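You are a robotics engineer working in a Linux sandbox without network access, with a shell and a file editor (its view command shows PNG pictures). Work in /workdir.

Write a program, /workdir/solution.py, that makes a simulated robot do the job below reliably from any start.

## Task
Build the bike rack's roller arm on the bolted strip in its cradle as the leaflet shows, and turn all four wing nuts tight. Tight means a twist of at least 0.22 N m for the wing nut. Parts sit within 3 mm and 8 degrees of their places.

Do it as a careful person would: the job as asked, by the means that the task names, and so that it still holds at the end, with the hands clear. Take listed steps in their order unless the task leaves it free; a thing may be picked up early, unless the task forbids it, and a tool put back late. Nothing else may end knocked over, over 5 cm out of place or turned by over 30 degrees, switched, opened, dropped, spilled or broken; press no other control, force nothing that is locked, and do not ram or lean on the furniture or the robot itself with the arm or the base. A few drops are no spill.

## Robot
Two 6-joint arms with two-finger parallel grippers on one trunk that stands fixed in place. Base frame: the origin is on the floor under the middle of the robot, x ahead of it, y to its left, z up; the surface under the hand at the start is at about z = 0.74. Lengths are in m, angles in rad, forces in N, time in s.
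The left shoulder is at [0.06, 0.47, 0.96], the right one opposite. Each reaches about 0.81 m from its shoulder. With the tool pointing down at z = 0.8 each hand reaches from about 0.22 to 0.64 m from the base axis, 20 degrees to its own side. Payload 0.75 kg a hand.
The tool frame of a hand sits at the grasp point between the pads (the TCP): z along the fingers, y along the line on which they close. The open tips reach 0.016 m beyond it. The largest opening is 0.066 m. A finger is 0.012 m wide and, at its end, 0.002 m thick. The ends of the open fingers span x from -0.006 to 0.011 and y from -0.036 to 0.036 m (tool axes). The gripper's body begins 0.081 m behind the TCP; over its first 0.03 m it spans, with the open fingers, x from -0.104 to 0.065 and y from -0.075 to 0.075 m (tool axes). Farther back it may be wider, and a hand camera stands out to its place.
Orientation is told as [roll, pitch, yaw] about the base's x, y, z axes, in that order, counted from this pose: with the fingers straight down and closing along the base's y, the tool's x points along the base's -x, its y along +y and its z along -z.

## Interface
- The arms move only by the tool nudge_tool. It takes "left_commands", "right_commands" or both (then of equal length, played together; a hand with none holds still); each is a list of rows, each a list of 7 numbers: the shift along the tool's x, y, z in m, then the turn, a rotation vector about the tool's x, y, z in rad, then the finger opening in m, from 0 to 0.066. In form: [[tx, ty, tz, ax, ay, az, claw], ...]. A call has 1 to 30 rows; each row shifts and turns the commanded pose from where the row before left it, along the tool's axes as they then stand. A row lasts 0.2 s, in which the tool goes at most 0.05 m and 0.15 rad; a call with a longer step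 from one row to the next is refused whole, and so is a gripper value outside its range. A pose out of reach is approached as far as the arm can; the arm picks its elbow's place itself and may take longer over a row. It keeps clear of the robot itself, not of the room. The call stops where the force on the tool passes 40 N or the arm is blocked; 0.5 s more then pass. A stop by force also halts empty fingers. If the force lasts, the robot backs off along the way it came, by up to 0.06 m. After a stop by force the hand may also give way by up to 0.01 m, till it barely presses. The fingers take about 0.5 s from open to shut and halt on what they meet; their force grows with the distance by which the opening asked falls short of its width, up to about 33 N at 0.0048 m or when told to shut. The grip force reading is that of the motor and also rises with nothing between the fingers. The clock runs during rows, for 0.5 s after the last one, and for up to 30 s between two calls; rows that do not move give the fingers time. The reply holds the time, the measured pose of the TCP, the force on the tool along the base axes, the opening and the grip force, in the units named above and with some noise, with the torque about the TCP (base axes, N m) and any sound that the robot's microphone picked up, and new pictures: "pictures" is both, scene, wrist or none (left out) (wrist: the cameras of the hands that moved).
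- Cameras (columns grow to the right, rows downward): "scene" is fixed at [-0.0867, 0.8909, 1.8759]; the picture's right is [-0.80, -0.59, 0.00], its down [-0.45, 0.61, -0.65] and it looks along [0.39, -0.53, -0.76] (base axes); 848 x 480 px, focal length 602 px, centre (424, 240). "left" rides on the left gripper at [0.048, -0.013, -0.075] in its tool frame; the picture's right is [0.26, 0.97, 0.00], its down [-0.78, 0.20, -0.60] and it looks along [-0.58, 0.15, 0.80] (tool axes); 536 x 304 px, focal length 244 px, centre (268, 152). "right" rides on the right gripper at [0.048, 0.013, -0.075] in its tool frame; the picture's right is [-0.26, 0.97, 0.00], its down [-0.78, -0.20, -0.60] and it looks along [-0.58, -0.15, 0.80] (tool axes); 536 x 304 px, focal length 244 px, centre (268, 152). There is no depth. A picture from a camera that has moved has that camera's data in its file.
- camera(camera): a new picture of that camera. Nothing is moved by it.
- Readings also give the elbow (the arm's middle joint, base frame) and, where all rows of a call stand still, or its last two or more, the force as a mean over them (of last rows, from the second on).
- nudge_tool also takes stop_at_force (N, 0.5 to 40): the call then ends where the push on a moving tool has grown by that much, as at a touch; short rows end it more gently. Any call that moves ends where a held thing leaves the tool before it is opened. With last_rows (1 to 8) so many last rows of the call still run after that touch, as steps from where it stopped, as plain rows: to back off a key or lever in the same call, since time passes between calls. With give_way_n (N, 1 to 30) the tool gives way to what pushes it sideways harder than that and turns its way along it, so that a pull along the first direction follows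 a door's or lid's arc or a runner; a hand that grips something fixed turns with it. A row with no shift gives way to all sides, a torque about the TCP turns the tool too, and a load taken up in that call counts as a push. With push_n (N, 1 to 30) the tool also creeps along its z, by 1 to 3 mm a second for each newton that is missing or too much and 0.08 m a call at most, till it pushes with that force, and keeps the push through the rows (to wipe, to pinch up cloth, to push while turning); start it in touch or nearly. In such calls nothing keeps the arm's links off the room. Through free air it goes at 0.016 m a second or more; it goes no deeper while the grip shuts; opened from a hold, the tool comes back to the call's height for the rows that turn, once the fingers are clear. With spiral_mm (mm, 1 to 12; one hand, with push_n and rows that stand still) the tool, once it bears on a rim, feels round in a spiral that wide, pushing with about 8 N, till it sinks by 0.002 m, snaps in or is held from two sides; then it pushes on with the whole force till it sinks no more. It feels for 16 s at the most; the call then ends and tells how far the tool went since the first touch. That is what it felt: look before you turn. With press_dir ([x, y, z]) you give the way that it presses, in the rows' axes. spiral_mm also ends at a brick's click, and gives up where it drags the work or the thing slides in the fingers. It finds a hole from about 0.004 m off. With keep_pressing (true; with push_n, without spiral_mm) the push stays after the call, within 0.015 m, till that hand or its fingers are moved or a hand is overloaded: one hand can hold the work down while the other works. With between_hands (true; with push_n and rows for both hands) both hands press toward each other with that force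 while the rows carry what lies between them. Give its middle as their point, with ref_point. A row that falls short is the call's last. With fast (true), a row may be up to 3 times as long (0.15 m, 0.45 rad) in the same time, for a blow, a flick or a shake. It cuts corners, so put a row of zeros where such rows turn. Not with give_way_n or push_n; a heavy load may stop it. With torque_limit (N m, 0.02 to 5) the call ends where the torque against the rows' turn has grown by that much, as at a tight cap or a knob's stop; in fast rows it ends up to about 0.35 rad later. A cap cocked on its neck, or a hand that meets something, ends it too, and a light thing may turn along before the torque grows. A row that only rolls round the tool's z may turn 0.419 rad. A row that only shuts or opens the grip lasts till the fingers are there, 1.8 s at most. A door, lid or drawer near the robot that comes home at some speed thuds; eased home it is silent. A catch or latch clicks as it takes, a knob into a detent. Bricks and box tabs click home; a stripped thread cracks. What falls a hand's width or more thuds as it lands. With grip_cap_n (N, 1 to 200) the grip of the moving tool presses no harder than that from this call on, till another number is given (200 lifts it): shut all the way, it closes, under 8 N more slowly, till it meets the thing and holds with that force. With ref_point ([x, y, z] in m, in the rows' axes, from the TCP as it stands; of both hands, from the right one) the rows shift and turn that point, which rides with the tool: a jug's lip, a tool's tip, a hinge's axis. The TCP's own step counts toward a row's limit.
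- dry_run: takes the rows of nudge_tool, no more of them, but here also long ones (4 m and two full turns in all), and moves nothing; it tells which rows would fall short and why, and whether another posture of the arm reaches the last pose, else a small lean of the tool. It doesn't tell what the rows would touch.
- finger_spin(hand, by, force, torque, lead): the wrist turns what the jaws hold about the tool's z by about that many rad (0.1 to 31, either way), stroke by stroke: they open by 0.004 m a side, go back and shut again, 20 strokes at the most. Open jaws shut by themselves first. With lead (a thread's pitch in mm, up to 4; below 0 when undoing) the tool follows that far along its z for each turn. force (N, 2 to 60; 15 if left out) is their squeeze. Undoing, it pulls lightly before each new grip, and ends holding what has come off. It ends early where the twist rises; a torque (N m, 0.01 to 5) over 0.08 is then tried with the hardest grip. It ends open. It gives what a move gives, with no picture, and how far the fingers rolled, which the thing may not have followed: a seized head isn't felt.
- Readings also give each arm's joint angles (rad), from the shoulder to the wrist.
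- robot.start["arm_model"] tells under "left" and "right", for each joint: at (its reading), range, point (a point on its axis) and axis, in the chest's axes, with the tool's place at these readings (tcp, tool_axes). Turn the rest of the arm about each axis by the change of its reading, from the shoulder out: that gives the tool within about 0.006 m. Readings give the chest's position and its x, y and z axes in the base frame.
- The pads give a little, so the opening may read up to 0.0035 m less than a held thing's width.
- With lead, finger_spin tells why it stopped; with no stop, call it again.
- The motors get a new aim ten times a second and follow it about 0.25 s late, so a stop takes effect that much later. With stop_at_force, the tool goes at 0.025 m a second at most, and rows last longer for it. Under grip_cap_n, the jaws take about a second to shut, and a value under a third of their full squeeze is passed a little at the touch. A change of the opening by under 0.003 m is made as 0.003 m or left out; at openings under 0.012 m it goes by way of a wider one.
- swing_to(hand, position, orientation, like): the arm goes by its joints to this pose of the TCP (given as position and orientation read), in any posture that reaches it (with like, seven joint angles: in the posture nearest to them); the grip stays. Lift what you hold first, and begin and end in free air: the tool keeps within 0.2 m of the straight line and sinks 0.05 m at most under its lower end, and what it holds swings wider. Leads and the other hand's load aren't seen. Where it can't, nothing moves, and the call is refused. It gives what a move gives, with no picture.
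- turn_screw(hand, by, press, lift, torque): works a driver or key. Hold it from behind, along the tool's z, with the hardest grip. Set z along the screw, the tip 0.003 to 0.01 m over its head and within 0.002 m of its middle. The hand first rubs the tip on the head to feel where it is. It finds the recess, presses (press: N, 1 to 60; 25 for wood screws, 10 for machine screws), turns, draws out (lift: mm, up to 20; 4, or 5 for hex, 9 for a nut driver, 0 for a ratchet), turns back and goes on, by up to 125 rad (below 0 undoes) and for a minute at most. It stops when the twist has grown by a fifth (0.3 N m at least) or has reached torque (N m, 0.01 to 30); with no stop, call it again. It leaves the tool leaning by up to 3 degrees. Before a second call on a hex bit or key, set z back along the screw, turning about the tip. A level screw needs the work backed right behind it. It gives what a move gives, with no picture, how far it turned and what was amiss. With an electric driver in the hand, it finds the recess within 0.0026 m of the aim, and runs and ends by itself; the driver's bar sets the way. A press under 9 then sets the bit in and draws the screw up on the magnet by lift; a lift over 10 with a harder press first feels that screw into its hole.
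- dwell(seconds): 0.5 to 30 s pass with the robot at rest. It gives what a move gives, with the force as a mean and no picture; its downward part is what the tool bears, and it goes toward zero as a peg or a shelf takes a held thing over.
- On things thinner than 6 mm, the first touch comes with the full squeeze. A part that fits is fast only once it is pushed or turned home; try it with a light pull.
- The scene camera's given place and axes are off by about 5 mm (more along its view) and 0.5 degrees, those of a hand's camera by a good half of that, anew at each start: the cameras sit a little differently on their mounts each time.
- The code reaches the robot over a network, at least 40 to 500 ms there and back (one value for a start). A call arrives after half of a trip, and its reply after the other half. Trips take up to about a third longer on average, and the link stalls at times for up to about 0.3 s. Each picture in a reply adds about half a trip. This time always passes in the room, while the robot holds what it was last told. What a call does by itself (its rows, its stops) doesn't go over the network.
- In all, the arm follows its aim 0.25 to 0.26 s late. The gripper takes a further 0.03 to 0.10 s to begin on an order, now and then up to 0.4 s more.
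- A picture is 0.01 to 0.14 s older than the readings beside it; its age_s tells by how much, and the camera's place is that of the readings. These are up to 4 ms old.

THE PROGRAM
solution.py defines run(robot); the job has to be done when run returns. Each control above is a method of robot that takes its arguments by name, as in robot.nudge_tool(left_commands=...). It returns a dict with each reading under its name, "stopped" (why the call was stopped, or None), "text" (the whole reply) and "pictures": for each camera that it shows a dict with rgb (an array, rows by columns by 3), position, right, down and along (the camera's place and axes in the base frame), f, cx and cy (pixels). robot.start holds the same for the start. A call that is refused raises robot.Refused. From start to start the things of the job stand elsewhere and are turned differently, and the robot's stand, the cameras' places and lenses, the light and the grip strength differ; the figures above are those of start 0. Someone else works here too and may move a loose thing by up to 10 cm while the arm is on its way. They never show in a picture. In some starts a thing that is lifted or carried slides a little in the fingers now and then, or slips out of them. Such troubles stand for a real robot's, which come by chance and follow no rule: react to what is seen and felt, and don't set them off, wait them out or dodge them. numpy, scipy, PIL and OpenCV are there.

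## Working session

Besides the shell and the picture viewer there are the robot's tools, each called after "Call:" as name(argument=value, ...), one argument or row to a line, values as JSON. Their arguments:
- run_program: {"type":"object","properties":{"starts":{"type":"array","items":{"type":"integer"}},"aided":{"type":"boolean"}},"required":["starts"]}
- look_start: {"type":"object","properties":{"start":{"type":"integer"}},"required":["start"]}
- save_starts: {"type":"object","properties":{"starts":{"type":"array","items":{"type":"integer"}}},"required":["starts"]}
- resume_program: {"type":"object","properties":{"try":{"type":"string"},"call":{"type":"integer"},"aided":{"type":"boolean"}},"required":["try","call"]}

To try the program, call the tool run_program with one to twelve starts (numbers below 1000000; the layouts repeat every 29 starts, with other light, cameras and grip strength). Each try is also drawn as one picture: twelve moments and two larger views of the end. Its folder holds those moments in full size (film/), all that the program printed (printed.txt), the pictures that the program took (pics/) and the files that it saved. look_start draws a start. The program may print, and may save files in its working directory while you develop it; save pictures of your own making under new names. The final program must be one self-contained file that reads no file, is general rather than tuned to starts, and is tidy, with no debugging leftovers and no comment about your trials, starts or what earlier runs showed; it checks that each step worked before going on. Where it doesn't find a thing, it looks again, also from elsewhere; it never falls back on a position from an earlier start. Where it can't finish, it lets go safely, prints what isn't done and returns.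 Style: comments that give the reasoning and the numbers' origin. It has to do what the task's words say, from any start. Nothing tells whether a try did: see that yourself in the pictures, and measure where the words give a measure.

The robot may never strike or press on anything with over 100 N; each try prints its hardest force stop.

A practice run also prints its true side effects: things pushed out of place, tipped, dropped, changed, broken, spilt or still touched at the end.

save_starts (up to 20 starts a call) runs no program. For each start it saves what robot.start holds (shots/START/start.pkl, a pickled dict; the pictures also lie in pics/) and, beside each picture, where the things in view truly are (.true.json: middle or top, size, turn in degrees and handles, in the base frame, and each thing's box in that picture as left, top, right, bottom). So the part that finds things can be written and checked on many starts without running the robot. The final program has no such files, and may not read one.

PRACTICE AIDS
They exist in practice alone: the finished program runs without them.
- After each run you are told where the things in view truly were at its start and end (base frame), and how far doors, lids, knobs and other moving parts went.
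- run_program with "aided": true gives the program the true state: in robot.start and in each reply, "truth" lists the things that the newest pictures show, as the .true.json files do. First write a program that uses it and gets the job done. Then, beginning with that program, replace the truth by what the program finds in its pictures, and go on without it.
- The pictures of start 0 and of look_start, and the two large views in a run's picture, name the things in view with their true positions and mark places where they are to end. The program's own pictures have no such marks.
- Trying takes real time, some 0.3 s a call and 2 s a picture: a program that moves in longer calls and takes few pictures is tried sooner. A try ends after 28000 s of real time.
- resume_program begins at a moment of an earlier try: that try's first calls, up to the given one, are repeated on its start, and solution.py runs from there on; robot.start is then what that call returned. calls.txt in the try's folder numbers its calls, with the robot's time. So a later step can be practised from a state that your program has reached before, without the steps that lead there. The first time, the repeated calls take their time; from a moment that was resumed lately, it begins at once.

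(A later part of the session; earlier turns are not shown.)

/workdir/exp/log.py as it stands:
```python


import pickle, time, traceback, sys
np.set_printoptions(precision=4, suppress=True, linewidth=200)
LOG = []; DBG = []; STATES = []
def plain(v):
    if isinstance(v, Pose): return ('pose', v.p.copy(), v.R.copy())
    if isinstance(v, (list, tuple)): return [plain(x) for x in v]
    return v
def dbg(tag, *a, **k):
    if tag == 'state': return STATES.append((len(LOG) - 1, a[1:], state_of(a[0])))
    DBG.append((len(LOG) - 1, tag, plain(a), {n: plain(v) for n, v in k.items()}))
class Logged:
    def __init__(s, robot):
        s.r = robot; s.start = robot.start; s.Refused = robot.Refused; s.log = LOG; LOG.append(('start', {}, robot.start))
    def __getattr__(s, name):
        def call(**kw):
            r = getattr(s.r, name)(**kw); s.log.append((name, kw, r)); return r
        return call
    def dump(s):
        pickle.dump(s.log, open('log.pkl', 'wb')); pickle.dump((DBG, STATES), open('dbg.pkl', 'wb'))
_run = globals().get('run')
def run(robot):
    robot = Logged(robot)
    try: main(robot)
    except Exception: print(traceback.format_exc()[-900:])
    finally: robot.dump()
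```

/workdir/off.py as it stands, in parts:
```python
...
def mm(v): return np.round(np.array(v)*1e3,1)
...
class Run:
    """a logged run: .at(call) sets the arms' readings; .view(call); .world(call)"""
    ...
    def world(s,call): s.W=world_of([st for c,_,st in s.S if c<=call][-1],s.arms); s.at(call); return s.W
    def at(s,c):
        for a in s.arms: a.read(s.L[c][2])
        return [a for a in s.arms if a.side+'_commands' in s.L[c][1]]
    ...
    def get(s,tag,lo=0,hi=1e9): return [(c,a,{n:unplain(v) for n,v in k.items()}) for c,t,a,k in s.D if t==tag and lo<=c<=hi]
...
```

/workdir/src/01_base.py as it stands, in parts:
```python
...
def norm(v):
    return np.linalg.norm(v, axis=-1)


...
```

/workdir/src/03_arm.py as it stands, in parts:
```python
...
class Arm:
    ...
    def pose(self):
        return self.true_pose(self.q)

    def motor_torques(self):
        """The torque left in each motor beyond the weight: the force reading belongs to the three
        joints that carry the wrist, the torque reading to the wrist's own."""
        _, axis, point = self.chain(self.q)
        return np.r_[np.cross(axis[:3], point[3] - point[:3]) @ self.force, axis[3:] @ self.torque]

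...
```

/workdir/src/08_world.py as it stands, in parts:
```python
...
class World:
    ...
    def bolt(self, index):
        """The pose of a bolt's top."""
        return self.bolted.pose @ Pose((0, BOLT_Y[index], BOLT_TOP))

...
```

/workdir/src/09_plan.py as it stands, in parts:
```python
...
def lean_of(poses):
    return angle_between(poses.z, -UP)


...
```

Call:
run_program(
  starts=[2,3,4],
  aided=true,
)

```text
start 2: the program ran to its end; ended at 2390 s after 1103 calls; force stops 2, the hardest at 40 N; side effects: none; picture: runs/024_start2/film.png
truly, at the start (base frame, m): top strip middle [0.581, 0.102, 0.768], turned -93.0 degrees; rack roller middle [0.569, 0.429, 0.779], turned -69.0 degrees; nylon washer middle [0.41, 0.437, 0.759], turned -90.0 degrees; nylon washer middle [0.41, 0.503, 0.759], turned -90.0 degrees; short spacer middle [0.48, 0.437, 0.763], turned -90.0 degrees; rack roller middle [0.581, -0.268, 0.779], turned 148.0 degrees; nylon washer middle [0.411, -0.274, 0.759], turned -87.0 degrees; nylon washer middle [0.415, -0.34, 0.759], turned -87.0 degrees; short spacer middle [0.481, -0.27, 0.763], turned -87.0 degrees; rope pulley middle [0.52, -0.376, 0.753], turned -22.0 degrees; long spacer middle [0.486, 0.517, 0.784], turned 23.0 degrees; wing nut middle [0.288, 0.498, 0.747], turned -101.0 degrees; wing nut middle [0.354, 0.519, 0.757], turned 171.0 degrees; wing nut middle [0.364, -0.245, 0.75], turned 14.0 degrees; wing nut middle [0.331, -0.317, 0.757], turned 172.0 degrees; bolted strip middle [0.47, 0.08, 0.823], turned -90.0 degrees
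truly, at the end (base frame, m): top strip middle [0.466, 0.077, 0.861], turned -92.0 degrees; rack roller middle [0.472, 0.318, 0.818], turned -67.0 degrees; rack roller middle [0.46, -0.163, 0.818], turned 149.0 degrees; rope pulley middle [0.465, 0.008, 0.818], turned 139.0 degrees; long spacer middle [0.466, 0.076, 0.818], turned 44.0 degrees; wing nut middle [0.312, 0.076, 0.748], turned -88.0 degrees; wing nut middle [0.461, -0.164, 0.88], turned 90.0 degrees; wing nut middle [0.466, 0.078, 0.882], turned 27.0 degrees; bolted strip middle [0.466, 0.078, 0.823], turned -91.0 degrees; arm cradle middle [0.466, 0.078, 0.76], turned -91.0 degrees; strip rest middle [0.581, 0.102, 0.75], turned -93.0 degrees; leaflet middle [0.781, 0.146, 0.873], turned -84.0 degrees; right peg board middle [0.467, -0.304, 0.752], turned -87.0 degrees; left peg board middle [0.45, 0.468, 0.751], turned -90.0 degrees
Trying again: a move was stopped: stopped in row 3 (right hand): the held thing left the tool; the commanded pose is now the measured one.
Trying again: a move was stopped: stopped in row 3 (right hand): the held thing left the tool; the commanded pose is now the measured one.
Trying again: a move was stopped: stopped in row 1 (right hand): the force on the tool passed its limit at 40 N (the readings are from after the stop); the commanded pose is now the measured one.
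Trying again: a move was stopped: stopped in row 1 (right hand): the force on the tool passed its limit at 40 N (the readings are from after the stop); the commanded pose is now the measured one.
Trying again: a bolt is not to be seen where it was.
Trying again: the wing nut is not to be seen on its bolt.
Trying again: a bolt is not to be seen where it was.
Trying again: a bolt is not to be seen where it was.
Traceback (most recent call last):
  File "solution.py", line 2342, in run
    try: main(robot)
         ~~~~^^^^^^^
  File "solution.py", line 2369, in main
    def main(robot): _run(robot)
                     ~~~~^^^^^^^
  File "solution.py", line 2314, in run
    fitter.fasten(index)
    ~~~~~~~~~~~~~^^^^^^^
  File "solution.py", line 2296, in fasten
    raise Trouble(f"the wing nut on bolt {index + 1} could not be tightened")
<run_path>.Trouble: the wing nut on bolt 2 could not be tightened

start 3: the program ran to its end; ended at 624 s after 426 calls; force stops 0; side effects: arm top is still touched; picture: runs/024_start3/film.png
truly, at the start (base frame, m): top strip middle [0.63, 0.063, 0.768], turned -84.0 degrees; rack roller middle [0.6, 0.387, 0.779], turned -90.0 degrees; nylon washer middle [0.46, 0.387, 0.759], turned -90.0 degrees; nylon washer middle [0.46, 0.453, 0.759], turned -90.0 degrees; short spacer middle [0.408, 0.281, 0.754], turned 114.0 degrees; rack roller middle [0.617, -0.316, 0.779], turned -5.0 degrees; nylon washer middle [0.46, -0.327, 0.759], turned -90.0 degrees; nylon washer middle [0.46, -0.393, 0.759], turned -90.0 degrees; short spacer middle [0.53, -0.327, 0.763], turned -90.0 degrees; rope pulley middle [0.558, -0.414, 0.756], turned 16.0 degrees; long spacer middle [0.668, 0.539, 0.758], turned -28.0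 degrees; wing nut middle [0.408, 0.443, 0.757], turned -25.0 degrees; wing nut middle [0.522, 0.467, 0.757], turned -138.0 degrees; wing nut middle [0.65, -0.367, 0.748], turned 8.0 degrees; wing nut middle [0.352, -0.438, 0.748], turned -131.0 degrees; bolted strip middle [0.52, 0.03, 0.823], turned -90.0 degrees
truly, at the end (base frame, m): top strip middle [0.519, 0.03, 0.897], turned -90.0 degrees; rack roller middle [0.517, 0.272, 0.818], turned -96.0 degrees; nylon washer middle [0.518, 0.272, 0.85], turned -89.0 degrees; short spacer middle [0.518, -0.04, 0.839], turned 46.0 degrees; rack roller middle [0.52, -0.213, 0.818], turned -7.0 degrees; nylon washer middle [0.52, -0.211, 0.85], turned -88.0 degrees; rope pulley middle [0.519, -0.04, 0.818], turned 2.0 degrees; long spacer middle [0.518, 0.031, 0.818], turned -68.0 degrees; wing nut middle [0.409, 0.442, 0.757], turned -25.0 degrees; wing nut middle [0.523, 0.469, 0.757], turned -138.0 degrees; wing nut middle [0.65, -0.367, 0.748], turned 8.0 degrees; wing nut middle [0.352, -0.438, 0.748], turned -131.0 degrees; right peg board middle [0.497, -0.36, 0.752], turned -90.0 degrees; left peg board middle [0.494, 0.42, 0.751], turned -90.0 degrees; bolted strip middle [0.519, 0.03, 0.823], turned -90.0 degrees; strip rest middle [0.63, 0.063, 0.75], turned -84.0 degrees
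: _run(robot)
                     ~~~~^^^^^^^
  File "solution.py", line 2310, in run
    fitter.set_strip()
    ~~~~~~~~~~~~~~~~^^
  File "solution.py", line 2146, in set_strip
    bolts, depth = self.thread(hands, list(STRIP_ENDS), [world.bolted.pose.R @ arm.held.pose.R.T for arm in world.arms])
                   ~~~~~~~~~~~^^^^^^^^^^^^^^^^^^^^^^^^^^^^^^^^^^^^^^^^^^^^^^^^^^^^^^^^^^^^^^^^^^^^^^^^^^^^^^^^^^^^^^^^^^
  File "solution.py", line 1908, in thread
    sight(0.4, 0.0007)
    ~~~~~^^^^^^^^^^^^^
  File "solution.py", line 1882, in sight
    bolts[k] = self.fit_bolt(indices[k], self.see_held(arm, held_size), bolts[k], bolt_size)
               ~~~~~~~~~~~~~^^^^^^^^^^^^^^^^^^^^^^^^^^^^^^^^^^^^^^^^^^^^^^^^^^^^^^^^^^^^^^^^
  File "solution.py", line 1851, in fit_bolt
    raise Trouble("a bolt is not to be seen where it was")
<run_path>.Trouble: a bolt is not to be seen where it was

start 4: the program ran to its end; ended at 602 s after 421 calls; force stops 0; side effects: arm top is still touched; picture: runs/024_start4/film.png
truly, at the start (base frame, m): top strip middle [0.623, 0.107, 0.768], turned -87.0 degrees; rack roller middle [0.426, 0.385, 0.77], turned -80.0 degrees; nylon washer middle [0.46, 0.487, 0.759], turned -90.0 degrees; nylon washer middle [0.46, 0.553, 0.759], turned -90.0 degrees; short spacer middle [0.586, 0.449, 0.76], turned 106.0 degrees; rack roller middle [0.38, -0.187, 0.779], turned -1.0 degrees; nylon washer middle [0.468, -0.218, 0.759], turned -92.0 degrees; nylon washer middle [0.465, -0.284, 0.759], turned -92.0 degrees; short spacer middle [0.518, -0.197, 0.763], turned -179.0 degrees; rope pulley middle [0.364, -0.25, 0.756], turned -108.0 degrees; long spacer middle [0.535, 0.56, 0.784], turned 26.0 degrees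; wing nut middle [0.546, 0.504, 0.757], turned 170.0 degrees; wing nut middle [0.39, 0.553, 0.76], turned -180.0 degrees; wing nut middle [0.655, -0.3, 0.748], turned -54.0 degrees; wing nut middle [0.398, -0.319, 0.75], turned 178.0 degrees; left peg board middle [0.495, 0.52, 0.751], turned -90.0 degrees
truly, at the end (base frame, m): top strip middle [0.52, 0.131, 0.898], turned -90.0 degrees; rack roller middle [0.521, 0.372, 0.818], turned -82.0 degrees; nylon washer middle [0.519, 0.372, 0.85], turned -42.0 degrees; rack roller middle [0.52, -0.112, 0.818], turned -2.0 degrees; nylon washer middle [0.521, -0.111, 0.85], turned -152.0 degrees; long spacer middle [0.519, 0.131, 0.818], turned 29.0 degrees; wing nut middle [0.548, 0.503, 0.757], turned 170.0 degrees; wing nut middle [0.389, 0.553, 0.76], turned -180.0 degrees; wing nut middle [0.655, -0.3, 0.748], turned -54.0 degrees; wing nut middle [0.398, -0.319, 0.75], turned 179.0 degrees; right peg board middle [0.5, -0.252, 0.752], turned -92.0 degrees; left peg board middle [0.495, 0.52, 0.751], turned -90.0 degrees; bolted strip middle [0.52, 0.13, 0.823], turned -90.0 degrees; arm cradle middle [0.52, 0.13, 0.76], turned -90.0 degrees; strip rest middle [0.623, 0.107, 0.75], turned -88.0 degrees; leaflet middle [0.83, 0.19, 0.873], turned -102.0 degrees
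: _run(robot)
                     ~~~~^^^^^^^
  File "solution.py", line 2310, in run
    fitter.set_strip()
    ~~~~~~~~~~~~~~~~^^
  File "solution.py", line 2146, in set_strip
    bolts, depth = self.thread(hands, list(STRIP_ENDS), [world.bolted.pose.R @ arm.held.pose.R.T for arm in world.arms])
                   ~~~~~~~~~~~^^^^^^^^^^^^^^^^^^^^^^^^^^^^^^^^^^^^^^^^^^^^^^^^^^^^^^^^^^^^^^^^^^^^^^^^^^^^^^^^^^^^^^^^^^
  File "solution.py", line 1908, in thread
    sight(0.4, 0.0007)
    ~~~~~^^^^^^^^^^^^^
  File "solution.py", line 1882, in sight
    bolts[k] = self.fit_bolt(indices[k], self.see_held(arm, held_size), bolts[k], bolt_size)
               ~~~~~~~~~~~~~^^^^^^^^^^^^^^^^^^^^^^^^^^^^^^^^^^^^^^^^^^^^^^^^^^^^^^^^^^^^^^^^
  File "solution.py", line 1851, in fit_bolt
    raise Trouble("a bolt is not to be seen where it was")
<run_path>.Trouble: a bolt is not to be seen where it was
```

```bash
cd /workdir; sed -i 's/except Exception: print(traceback.format_exc()\[-900:\])/except Exception as e: print("EXC", repr(e)[:150], [(f.name, f.lineno) for f in traceback.extract_tb(e.__traceback__)][3:])/' exp/log.py
cat >> exp/log.py <<'EOF'
_print = print
def print(*a):
    t = ' '.join(map(str, a)); _print(t.replace('Trying again: ', '').replace('a move was stopped: stopped in ', '')[:260 if t.startswith('EXC') else 70])
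EOF
python3 d.py 024_start2 state | cut -c1-600;  python3 d.py 024_start2 move,trouble,seat,closed,pressed,"at grasp" 400 | cut -c1-150
```

```text
[(66, ('washer', 0)), (98, ('washer', 3)), (131, ('short spacer', 2)), (172, ('roller', 0)), (207, ('roller', 3)), (240, ('pulley', 2)), (270, ('washer', 0)), (298, ('washer', 3)), (325, ('short spacer', 2)), (355, ('long spacer', 1)), (389, ('strip',)), (432, ('nut', 0)), (593, ('nut', 3)), (809, ('nut', 1))]
400 closed width=[37.7] off=[1.2 -1.2 2.2]
409 closed width=[37.7] off=[0.0 1.2 0.7]
423 pressed top strip depth=[12.9] off=[0.3 -0.6 -2.4 -0.2 0.5 -4.2] tilt=0.06 0.04
432 move wing nut 0 left cost=1.48 at=[0.355 0.515 0.757]t90 stop=None tool=[0.357 0.525 0.767]t127
438 move wing nut 0 left cost=1.98 at=[0.352 0.517 0.757]t90 stop=[0.359 0.025 0.753]t14 tool=[0.354 0.529 0.764]t150
448 at grasp off=[-1.4 -0.0 -1.2] tool=[0.352 0.530 0.766]t149
449 closed width=[37.7] expected=[39.0]
464 move wing nut 0 left cost=0.10 at=[0.358 0.025 0.751]t0 stop=None tool=[0.352 0.025 0.762]t180
472 at grasp off=[-0.1 0.3 -0.6] tool=[0.353 0.025 0.762]t180
473 closed width=[37.7] expected=[39.0]
487 pressed wing nut depth=[8.1] off=[1.6 1.0 5.9] tilt=0.03
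491 seat wing nut share=0.65 count=137 now=[0.7 0.5 0.5][0 -0 -0]
593 move wing nut 3 right cost=1.19 at=[0.361 -0.250 0.750]t75 stop=None tool=[0.364 -0.256 0.765]t142
604 at grasp off=[-0.4 -1.8 -1.5] tool=[0.363 -0.255 0.765]t140
605 closed width=[38.0] expected=[39.0]
618 pressed wing nut depth=[2.6] off=[4.3 1.1 11.4] tilt=0.28
628 pressed wing nut depth=[7.0] off=[2.2 -0.1 7.0] tilt=0.02
632 seat wing nut share=0.63 count=137 now=[0.5 -0.6 0.9][0 0 0]
755 trouble a move was stopped: stopped in row 3 (right hand): the held thing left the tool; the commanded pose is now the measured one
794 trouble a move was stopped: stopped in row 3 (right hand): the held thing left the tool; the commanded pose is now the measured one
809 move wing nut 1 right cost=1.86 at=[0.328 -0.321 0.756]t98 stop=[0.359 0.025 0.753]t14 tool=[0.329 -0.308 0.765]t149
820 at grasp off=[0.1 -0.1 -0.1] tool=[0.332 -0.305 0.765]t149
821 trouble a move was stopped: stopped in row 1 (right hand): the force on the tool passed its limit at 40 N (the readings are from after the stop); 
823 move wing nut 1 right cost=2.85 at=[0.330 -0.319 0.756]t98 stop=[0.359 0.025 0.753]t14 tool=[0.332 -0.305 0.765]t149
834 move wing nut 1 right cost=2.20 at=[0.308 -0.354 0.757]t90 stop=[0.359 0.025 0.753]t14 tool=[0.305 -0.359 0.767]t150
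837 move wing nut 1 right cost=2.82 at=[0.304 -0.363 0.756]t90 stop=[0.359 0.025 0.753]t26 tool=[0.300 -0.371 0.766]t172
842 move wing nut 1 right cost=3.38 at=[0.308 -0.354 0.756]t90 stop=[0.358 -0.175 0.748]t100 tool=[0.313 -0.348 0.768]t170
851 at grasp off=[0.4 0.3 3.7] tool=[0.312 -0.345 0.768]t170
852 closed width=[9.4] expected=[16.0]
866 move wing nut 1 left cost=4.05 at=[0.289 0.494 0.746]t119 stop=[0.360 0.175 0.750]t107 tool=[0.293 0.498 0.762]t158
876 at grasp off=[0.3 1.4 3.4] tool=[0.294 0.499 0.763]t160
877 closed width=[9.6] expected=[16.0]
891 move wing nut 1 left cost=4.60 at=[0.363 0.171 0.746]t119 stop=[0.309 0.076 0.747]t119 tool=[0.357 0.173 0.759]t180
899 at grasp off=[-1.6 0.2 1.3] tool=[0.356 0.175 0.759]t179
900 closed width=[10.7] expected=[16.0]
914 move wing nut 1 right cost=4.84 at=[0.359 -0.172 0.747]t90 stop=[0.309 -0.074 0.748]t90 tool=[0.352 -0.177 0.757]t170
925 at grasp off=[-1.4 0.8 -1.4] tool=[0.351 -0.179 0.756]t168
926 trouble a move was stopped: stopped in row 1 (right hand): the force on the tool passed its limit at 40 N (the readings are from after the stop); 
928 move wing nut 1 right cost=5.82 at=[0.358 -0.174 0.747]t90 stop=[0.309 -0.074 0.748]t90 tool=[0.351 -0.174 0.757]t170
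940 at grasp off=[-0.1 -2.4 -1.4] tool=[0.353 -0.172 0.757]t167
941 closed width=[9.9] expected=[16.0]
953 move wing nut 1 left cost=2.94 at=[0.308 -0.077 0.747]t90 stop=None tool=[0.309 -0.066 0.758]t127
963 at grasp off=[-0.8 0.9 0.3] tool=[0.310 -0.068 0.760]t127
964 closed width=[37.4] expected=[39.0]
978 pressed wing nut depth=[1.5] off=[2.1 -0.8 12.5] tilt=0.01
989 pressed wing nut depth=[1.0] off=[2.1 -2.8 13.0] tilt=0.02
1001 pressed wing nut depth=[0.6] off=[1.9 -0.8 13.4] tilt=0.02
1012 pressed wing nut depth=[7.6] off=[1.9 1.8 6.4] tilt=0.02
1016 seat wing nut share=0.61 count=141 now=[0.9 1.2 1.4][0 0 0]
1047 trouble a bolt is not to be seen where it was
1052 seat wing nut share=0.51 count=115 now=[1.0 -0.8 1.7][-0 0 0]
1062 trouble the wing nut is not to be seen on its bolt
1067 seat wing nut share=0.46 count=114 now=[-0.0 -0.3 -0.6][-0 -0 0]
1098 trouble a bolt is not to be seen where it was
1102 trouble a bolt is not to be seen where it was
```

```bash
cd /workdir; python3 d.py 024_start2 nut,stroke,pull,trouble 570 595 | cut -c1-150; echo; python3 d.py 024_start2 bolt,nut,stroke,pull,trouble 715 810 | cut -c1-130
```

```text
570 stroke spin=-1.23 2.84 torque=-0.05 stopped=
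574 nut 0 share=0.46 count=106 now=[0.2 0.1 0.1][-1 -0 2] height=[3.9]
577 stroke spin=-1.24 2.85 torque=-0.08 stopped=
581 nut 0 share=0.43 count=108 now=[-0.2 0.2 0.2][0 1 3] height=[3.4]
581 nut 0 share=0.44 count=105 now=[0.1 0.0 -0.0][0 1 6] height=[3.4]
584 stroke spin=-1.29 2.46 torque=-0.05 stopped=stopped in row 11 (left hand): the torque grew by the amount
585 pull spin=246.13 torque=0.09
586 pull spin=246.78 torque=0.20
587 pull spin=248.33 torque=0.32
588 pull spin=248.66 torque=0.45
589 pull spin=249.17 torque=0.52
590 pull spin=249.79 torque=0.65
593 nut 0 share=0.51 count=108 now=[-0.0 -0.0 0.1][-0 1 4] height=[2.8]

717 bolt 3 share=0.65 count=151 now=[0.4 -0.3 -0.4][0 0 -1]
717 nut 3 share=0.52 count=103 now=[-0.3 0.2 0.2][-0 -3 2] height=[1.6]
722 stroke spin=-1.23 2.83 torque=-0.10 stopped=
726 bolt 3 share=0.57 count=148 now=[0.6 -0.2 0.2][-0 0 -1]
726 nut 3 share=0.52 count=103 now=[-0.5 0.2 0.1][-0 -3 0] height=[1.1]
731 stroke spin=-1.22 2.81 torque=-0.42 stopped=
735 bolt 3 share=0.49 count=151 now=[0.1 -0.5 -0.2][-0 0 -1]
735 nut 3 share=0.47 count=103 now=[-0.4 0.3 0.3][-0 -3 3] height=[0.5]
738 stroke spin=-1.28 -0.35 torque=-0.01 stopped=stopped in row 21 (right hand): the torque grew by the amoun
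739 pull spin=-35.27 torque=0.20
740 pull spin=-34.49 torque=0.25
741 pull spin=-33.56 torque=0.26
742 pull spin=-32.38 torque=0.34
743 pull spin=-30.00 torque=0.39
744 pull spin=-27.75 torque=0.35
745 pull spin=-26.34 torque=0.42
746 pull spin=-24.24 torque=0.38
747 pull spin=-22.16 torque=0.43
748 pull spin=-20.26 torque=0.37
749 pull spin=-18.80 torque=0.47
750 pull spin=-16.63 torque=0.44
751 pull spin=-14.75 torque=0.41
752 pull spin=-12.78 torque=0.44
753 pull spin=-11.32 torque=0.45
754 pull spin=-8.68 torque=0.41
755 trouble a move was stopped: stopped in row 3 (right hand): the held thing left the tool; the commanded pose is now the measure
759 bolt 3 share=0.47 count=133 now=[-0.0 -0.6 0.2][0 0 -1]
759 nut 3 share=0.59 count=106 now=[-0.4 0.3 0.2][-0 1 -12] height=[0.7]
762 stroke spin=-1.04 -0.09 torque=0.05 stopped=stopped in row 22 (right hand): the torque grew by the amoun
763 pull spin=-8.59 torque=0.08
764 pull spin=-7.46 torque=0.20
765 pull spin=-6.57 torque=0.27
766 pull spin=-3.34 torque=0.16
767 pull spin=-1.27 torque=0.17
768 pull spin=0.39 torque=0.17
769 pull spin=2.67 torque=0.17
770 pull spin=3.67 torque=0.25
771 pull spin=5.88 torque=0.22
772 pull spin=8.31 torque=0.22
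773 pull spin=9.59 torque=0.28
774 pull spin=11.68 torque=0.22
775 pull spin=13.57 torque=0.27
776 pull spin=15.67 torque=0.25
777 pull spin=17.55 torque=0.24
778 pull spin=19.55 torque=0.25
782 bolt 3 share=0.57 count=152 now=[-0.3 0.3 -0.8][0 0 -1]
782 nut 3 share=0.44 count=104 now=[1.0 0.0 0.4][0 1 -0] height=[0.8]
782 nut 3 share=0.44 count=104 now=[1.0 0.0 0.4][0 1 -1] height=[0.8]
785 stroke spin=-0.98 -0.04 torque=-0.00 stopped=stopped in row 21 (right hand): the torque grew by the amoun
786 pull spin=-3.49 torque=0.14
787 pull spin=-2.87 torque=0.27
788 pull spin=-1.88 torque=0.33
789 pull spin=-0.78 torque=0.37
790 pull spin=0.84 torque=0.43
791 pull spin=3.34 torque=0.46
792 pull spin=4.05 torque=0.50
793 pull spin=4.55 torque=0.64
794 trouble a move was stopped: stopped in row 3 (right hand): the held thing left the tool; the commanded pose is now the measure
798 bolt 3 share=0.56 count=150 now=[-2.4 -0.1 -0.8][0 0 -1]
798 nut 3 share=0.47 count=104 now=[0.9 0.2 0.6][-1 -0 -1] height=[1.1]
801 stroke spin=-0.92 0.02 torque=-0.05 stopped=stopped in row 22 (right hand): the torque grew by the amoun
802 pull spin=2.09 torque=0.19
803 pull spin=2.61 torque=0.28
804 pull spin=3.11 torque=0.40
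805 pull spin=3.61 torque=0.52
806 pull spin=4.46 torque=0.64
809 bolt 3 share=0.44 count=59 now=[-0.6 1.0 0.1][0 0 -0]
809 nut 3 share=0.49 count=139 now=[0.4 -0.8 -0.7][0 1 2] height=[1.4]
```

```bash
cd /workdir; cat > t40.py <<'EOF'
from off import *
import sys
R=Run(sys.argv[1]); lo,hi,i=map(int,sys.argv[2:5]); W=R.world(lo); b=W.bolt(i).p
for c in range(lo,hi+1):
    r=R.L[c][2]
    if r.get('pictures'):
        T=[t for t in r['truth'] if t['name']=='wing nut' and norm((t['centre']-b)[:2])<.03]; S=[t for t in r['truth'] if t['name'] in('arm cradle','bolted strip')]
        n=R.get('nut',c,c)
        print(c,'TRUE',[(t['centre'],t['yaw'],t['tilt']) for t in T],[(t['centre'][:2],t['yaw'],t['tilt']) for t in S],[mm(k['height']) for _,_,k in n][:1])
    elif len(sys.argv)>5:
        for a in R.at(c): print(c,mm(a.pose.p-b),'lean %.0f'%np.degrees(lean_of(a.pose)),'spin %.2f'%a.q[5],'F',a.force,'T',a.motor_torques()[3:].round(2),'w',mm(a.width),a.squeeze,r['stopped'] and 'stop' or '')
EOF
python3 t40.py 024_start2 491 593 0; python3 t40.py 024_start2 726 760 3 v | sed 's/np.float64//g'
```

```text
491 TRUE [([0.471, 0.322, 0.887], 113.0, 0)] [([0.47, 0.08], -90.0, 0), ([0.47, 0.08], -90.0, 0)] []
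495 TRUE [([0.471, 0.322, 0.887], 113.0, 0)] [([0.47, 0.08], -90.0, 0), ([0.47, 0.08], -90.0, 0)] [np.float64(7.5)]
504 TRUE [([0.47, 0.322, 0.887], -128.0, 0)] [([0.47, 0.08], -90.0, 0), ([0.47, 0.08], -90.0, 0)] [np.float64(7.0)]
511 TRUE [([0.471, 0.322, 0.886], 51.0, 0)] [([0.47, 0.08], -90.0, 0), ([0.47, 0.08], -90.0, 0)] [np.float64(7.1)]
518 TRUE [([0.471, 0.322, 0.885], -127.0, 0)] [([0.47, 0.08], -90.0, 0), ([0.47, 0.08], -90.0, 0)] [np.float64(7.1)]
525 TRUE [([0.471, 0.322, 0.885], 53.0, 0)] [([0.47, 0.08], -90.0, 0), ([0.47, 0.08], -90.0, 0)] [np.float64(7.0)]
532 TRUE [([0.471, 0.322, 0.884], -126.0, 0)] [([0.47, 0.08], -90.0, 0), ([0.47, 0.08], -90.0, 0)] [np.float64(6.8)]
539 TRUE [([0.471, 0.322, 0.884], 52.0, 0)] [([0.47, 0.08], -90.0, 0), ([0.47, 0.08], -90.0, 0)] [np.float64(6.6)]
546 TRUE [([0.471, 0.322, 0.883], -128.0, 0)] [([0.47, 0.08], -90.0, 0), ([0.47, 0.08], -90.0, 0)] [np.float64(6.2)]
553 TRUE [([0.471, 0.322, 0.882], 52.0, 0)] [([0.47, 0.08], -90.0, 0), ([0.47, 0.08], -90.0, 0)] [np.float64(5.5)]
560 TRUE [([0.471, 0.322, 0.882], -128.0, 0)] [([0.47, 0.08], -90.0, 0), ([0.47, 0.08], -90.0, 0)] [np.float64(5.0)]
567 TRUE [([0.471, 0.322, 0.881], 52.0, 0)] [([0.47, 0.08], -90.0, 0), ([0.47, 0.08], -90.0, 0)] [np.float64(4.4)]
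574 TRUE [([0.471, 0.322, 0.88], -127.0, 0)] [([0.47, 0.08], -90.0, 0), ([0.47, 0.08], -90.0, 0)] [np.float64(3.9)]
581 TRUE [([0.47, 0.322, 0.88], 53.0, 0)] [([0.47, 0.08], -90.0, 0), ([0.47, 0.08], -90.0, 0)] [np.float64(3.4)]
593 TRUE [([0.472, 0.322, 0.879], -104.0, 0)] [([0.466, 0.081], -91.0, 0), ([0.466, 0.08], -91.0, 0)] [np.float64(2.8)]
726 TRUE [([0.461, -0.16, 0.881], -72.0, 0)] [([0.466, 0.081], -91.0, 0), ([0.466, 0.08], -91.0, 0)] [(1.1)]
727 [-8.6  2.6 24.5] lean 0 spin -1.22 F [1.1 0.7 3.4] T [-0.08  0.17 -0.01] w 26.8 0.2 
728 [-7.7  1.  12.2] lean 0 spin -1.22 F [1.2 0.6 2.5] T [-0.08  0.16 -0.06] w 26.8 0.1 
729 [-8.  -1.   8.7] lean 0 spin 0.25 F [ 0.4 -0.6  3.2] T [-0.15 -0.06 -0.19] w 27.3 1.5 
730 [-10.3   0.7   8.4] lean 1 spin 1.73 F [-4.8 -4.   1.3] T [-0.18  0.15 -0.32] w 27.8 2.2 
731 [-11.1   3.    8.1] lean 1 spin 2.81 F [0.9 0.4 3.1] T [-0.11  0.31 -0.42] w 28.1 4.1 
732 [-8.9  0.9  8.2] lean 0 spin 2.26 F [-4.6 -2.   1.8] T [-0.08 -0.06 -0.01] w 26.8 0.0 
733 [-8.7 -0.1 35.5] lean 0 spin 2.25 F [ 0.9  1.  -5.1] T [ 0.03 -0.15  0.01] w 26.8 0.0 
734 [-7.7 -0.4 39.6] lean 0 spin -1.22 F [ 8.7  7.1 -1.5] T [ 0.03  0.06 -0.04] w 26.8 0.1 
735 TRUE [([0.461, -0.161, 0.88], 111.0, 0)] [([0.466, 0.081], -91.0, 0), ([0.466, 0.081], -91.0, 0)] [(0.5)]
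736 [-6.   1.1 22.4] lean 0 spin -1.28 F [1.2 0.4 3. ] T [0.03 0.2  0.04] w 26.8 0.0 
737 [-9.8  1.9 11.4] lean 0 spin -1.28 F [1.1 1.  4. ] T [ 0.03  0.19 -0.02] w 26.8 0.0 
738 [-10.1   2.7   7.7] lean 0 spin -0.35 F [0.8 0.8 1. ] T [ 0.08  0.19 -0.01] w 27.3 1.7 stop
739 [-10.1   2.8   7.8] lean 0 spin -0.35 F [3.7 2.9 0.1] T [-0.12  0.09 -0.2 ] w 27.3 0.8 
740 [-10.1   2.8   7.8] lean 1 spin -0.34 F [ 0.7  0.8 -0.5] T [-0.1   0.04 -0.25] w 27.3 0.9 
741 [-10.    2.8   7.8] lean 0 spin -0.34 F [1.7 0.6 0.7] T [-0.06  0.11 -0.26] w 27.3 1.6 
742 [-10.    2.8   7.8] lean 1 spin -0.32 F [1.8 0.8 1.2] T [-0.04  0.12 -0.34] w 27.3 2.1 
743 [-9.9  2.8  7.8] lean 1 spin -0.30 F [ 2.3 -0.3  0. ] T [-0.04  0.11 -0.39] w 27.6 1.9 
744 [-9.9  2.7  7.8] lean 1 spin -0.28 F [1.8 0.4 0.5] T [-0.08  0.13 -0.35] w 27.6 2.1 
745 [-9.8  2.7  7.8] lean 1 spin -0.26 F [ 1.1 -0.7 -0.4] T [-0.07  0.06 -0.42] w 27.8 3.7 
746 [-9.6  2.7  7.8] lean 1 spin -0.24 F [6.  3.8 0.8] T [ 0.    0.15 -0.38] w 27.8 3.3 
747 [-9.2  2.8  7.9] lean 1 spin -0.22 F [6.6 2.5 0.3] T [-0.01  0.14 -0.43] w 27.8 3.6 
748 [-9.   2.8  7.8] lean 1 spin -0.20 F [6.4 3.2 1.9] T [-0.01  0.2  -0.37] w 27.8 3.5 
749 [-9.1  2.7  7.9] lean 1 spin -0.19 F [-0.4 -0.8 -1.8] T [-0.35 -0.15 -0.47] w 28.1 3.6 
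750 [-9.4  2.8  7.9] lean 1 spin -0.17 F [5.7 2.3 1. ] T [-0.02  0.12 -0.44] w 28.1 4.1 
751 [-9.2  2.7  7.9] lean 1 spin -0.15 F [4.9 2.9 0.8] T [ 0.01  0.15 -0.41] w 28.1 3.4 
752 [-9.   2.7  7.9] lean 1 spin -0.13 F [6.3 2.9 1. ] T [-0.01  0.16 -0.44] w 28.1 4.0 
753 [-9.1  2.7  7.9] lean 1 spin -0.11 F [-0.5 -0.4 -1.3] T [-0.3  -0.21 -0.45] w 28.1 4.6 
754 [-8.9  2.6  7.9] lean 1 spin -0.09 F [6.5 4.1 1.9] T [-0.    0.15 -0.41] w 28.1 4.8 
755 [-10.1   1.2   8. ] lean 1 spin -0.44 F [ 0.7 -0.1  0.8] T [0.07 0.17 0.06] w 26.8 0.1 stop
756 [-11.    0.5  46. ] lean 1 spin -0.44 F [ 2.2  1.5 -4.3] T [ 0.04 -0.14  0.  ] w 26.8 0.1 
757 [-10.9   0.6  46.5] lean 1 spin -0.44 F [ 2.6  1.1 -4.8] T [ 0.06 -0.18  0.03] w 26.8 0.1 
758 [-11.4   0.5  49.3] lean 1 spin -1.25 F [ 7.5  5.9 -2. ] T [ 0.01  0.15 -0.  ] w 26.8 0.0 
759 TRUE [([0.46, -0.161, 0.88], 97.0, 0)] [([0.466, 0.081], -91.0, 0), ([0.466, 0.081], -91.0, 0)] [(0.7)]
760 [-7.1  2.8 24.8] lean 0 spin -1.05 F [1.4 0.3 2.8] T [-0.02  0.19 -0.03] w 26.8 0.0 
```

```bash
cd /workdir && ls && wc -l src/*.py exp/*.py && cat b.sh
```

```text
__pycache__
b.sh
bak
cache
d.py
dev.py
exp
mont.py
off.py
par.sh
pics
runs
shots
solution.py
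src
start0
t10.py
t11.py
t12.py
t13.py
t14.py
t15.py
t16.py
t17.py
t18.py
t19.py
t20.py
t21.py
t22.py
t23.py
t24.py
t25.py
t26.py
t27.py
t28.py
t29.py
t30.py
t31.py
t32.py
t33.py
t34.py
t35.py
t36.py
t37.py
t38.py
t39.py
t40.py
t8.py
t9.py
   122 src/01_base.py
   113 src/02_solid.py
   247 src/03_arm.py
   125 src/04_view.py
   278 src/05_bench.py
   106 src/06_fit.py
    84 src/07_parts.py
   134 src/08_world.py
   265 src/09_plan.py
   204 src/10_find.py
   368 src/11_work.py
   112 src/12_strip.py
   138 src/13_nuts.py
    21 src/14_run.py
    40 exp/base.py
    24 exp/common.py
    86 exp/common_old.py
    26 exp/e1.py
    11 exp/e10.py
     7 exp/e11.py
    11 exp/e12.py
     3 exp/e13.py
    11 exp/e14.py
     7 exp/e15.py
    17 exp/e16.py
    22 exp/e2.py
    25 exp/e3.py
    11 exp/e4.py
    18 exp/e5.py
    12 exp/e6.py
    18 exp/e7.py
     6 exp/e8.py
    16 exp/e9.py
     1 exp/full.py
    30 exp/log.py
  2719 total
#!/bin/bash
cat src/*.py exp/log.py exp/common.py exp/$1.py > solution.py && python3 -m py_compile solution.py && echo built $1
```

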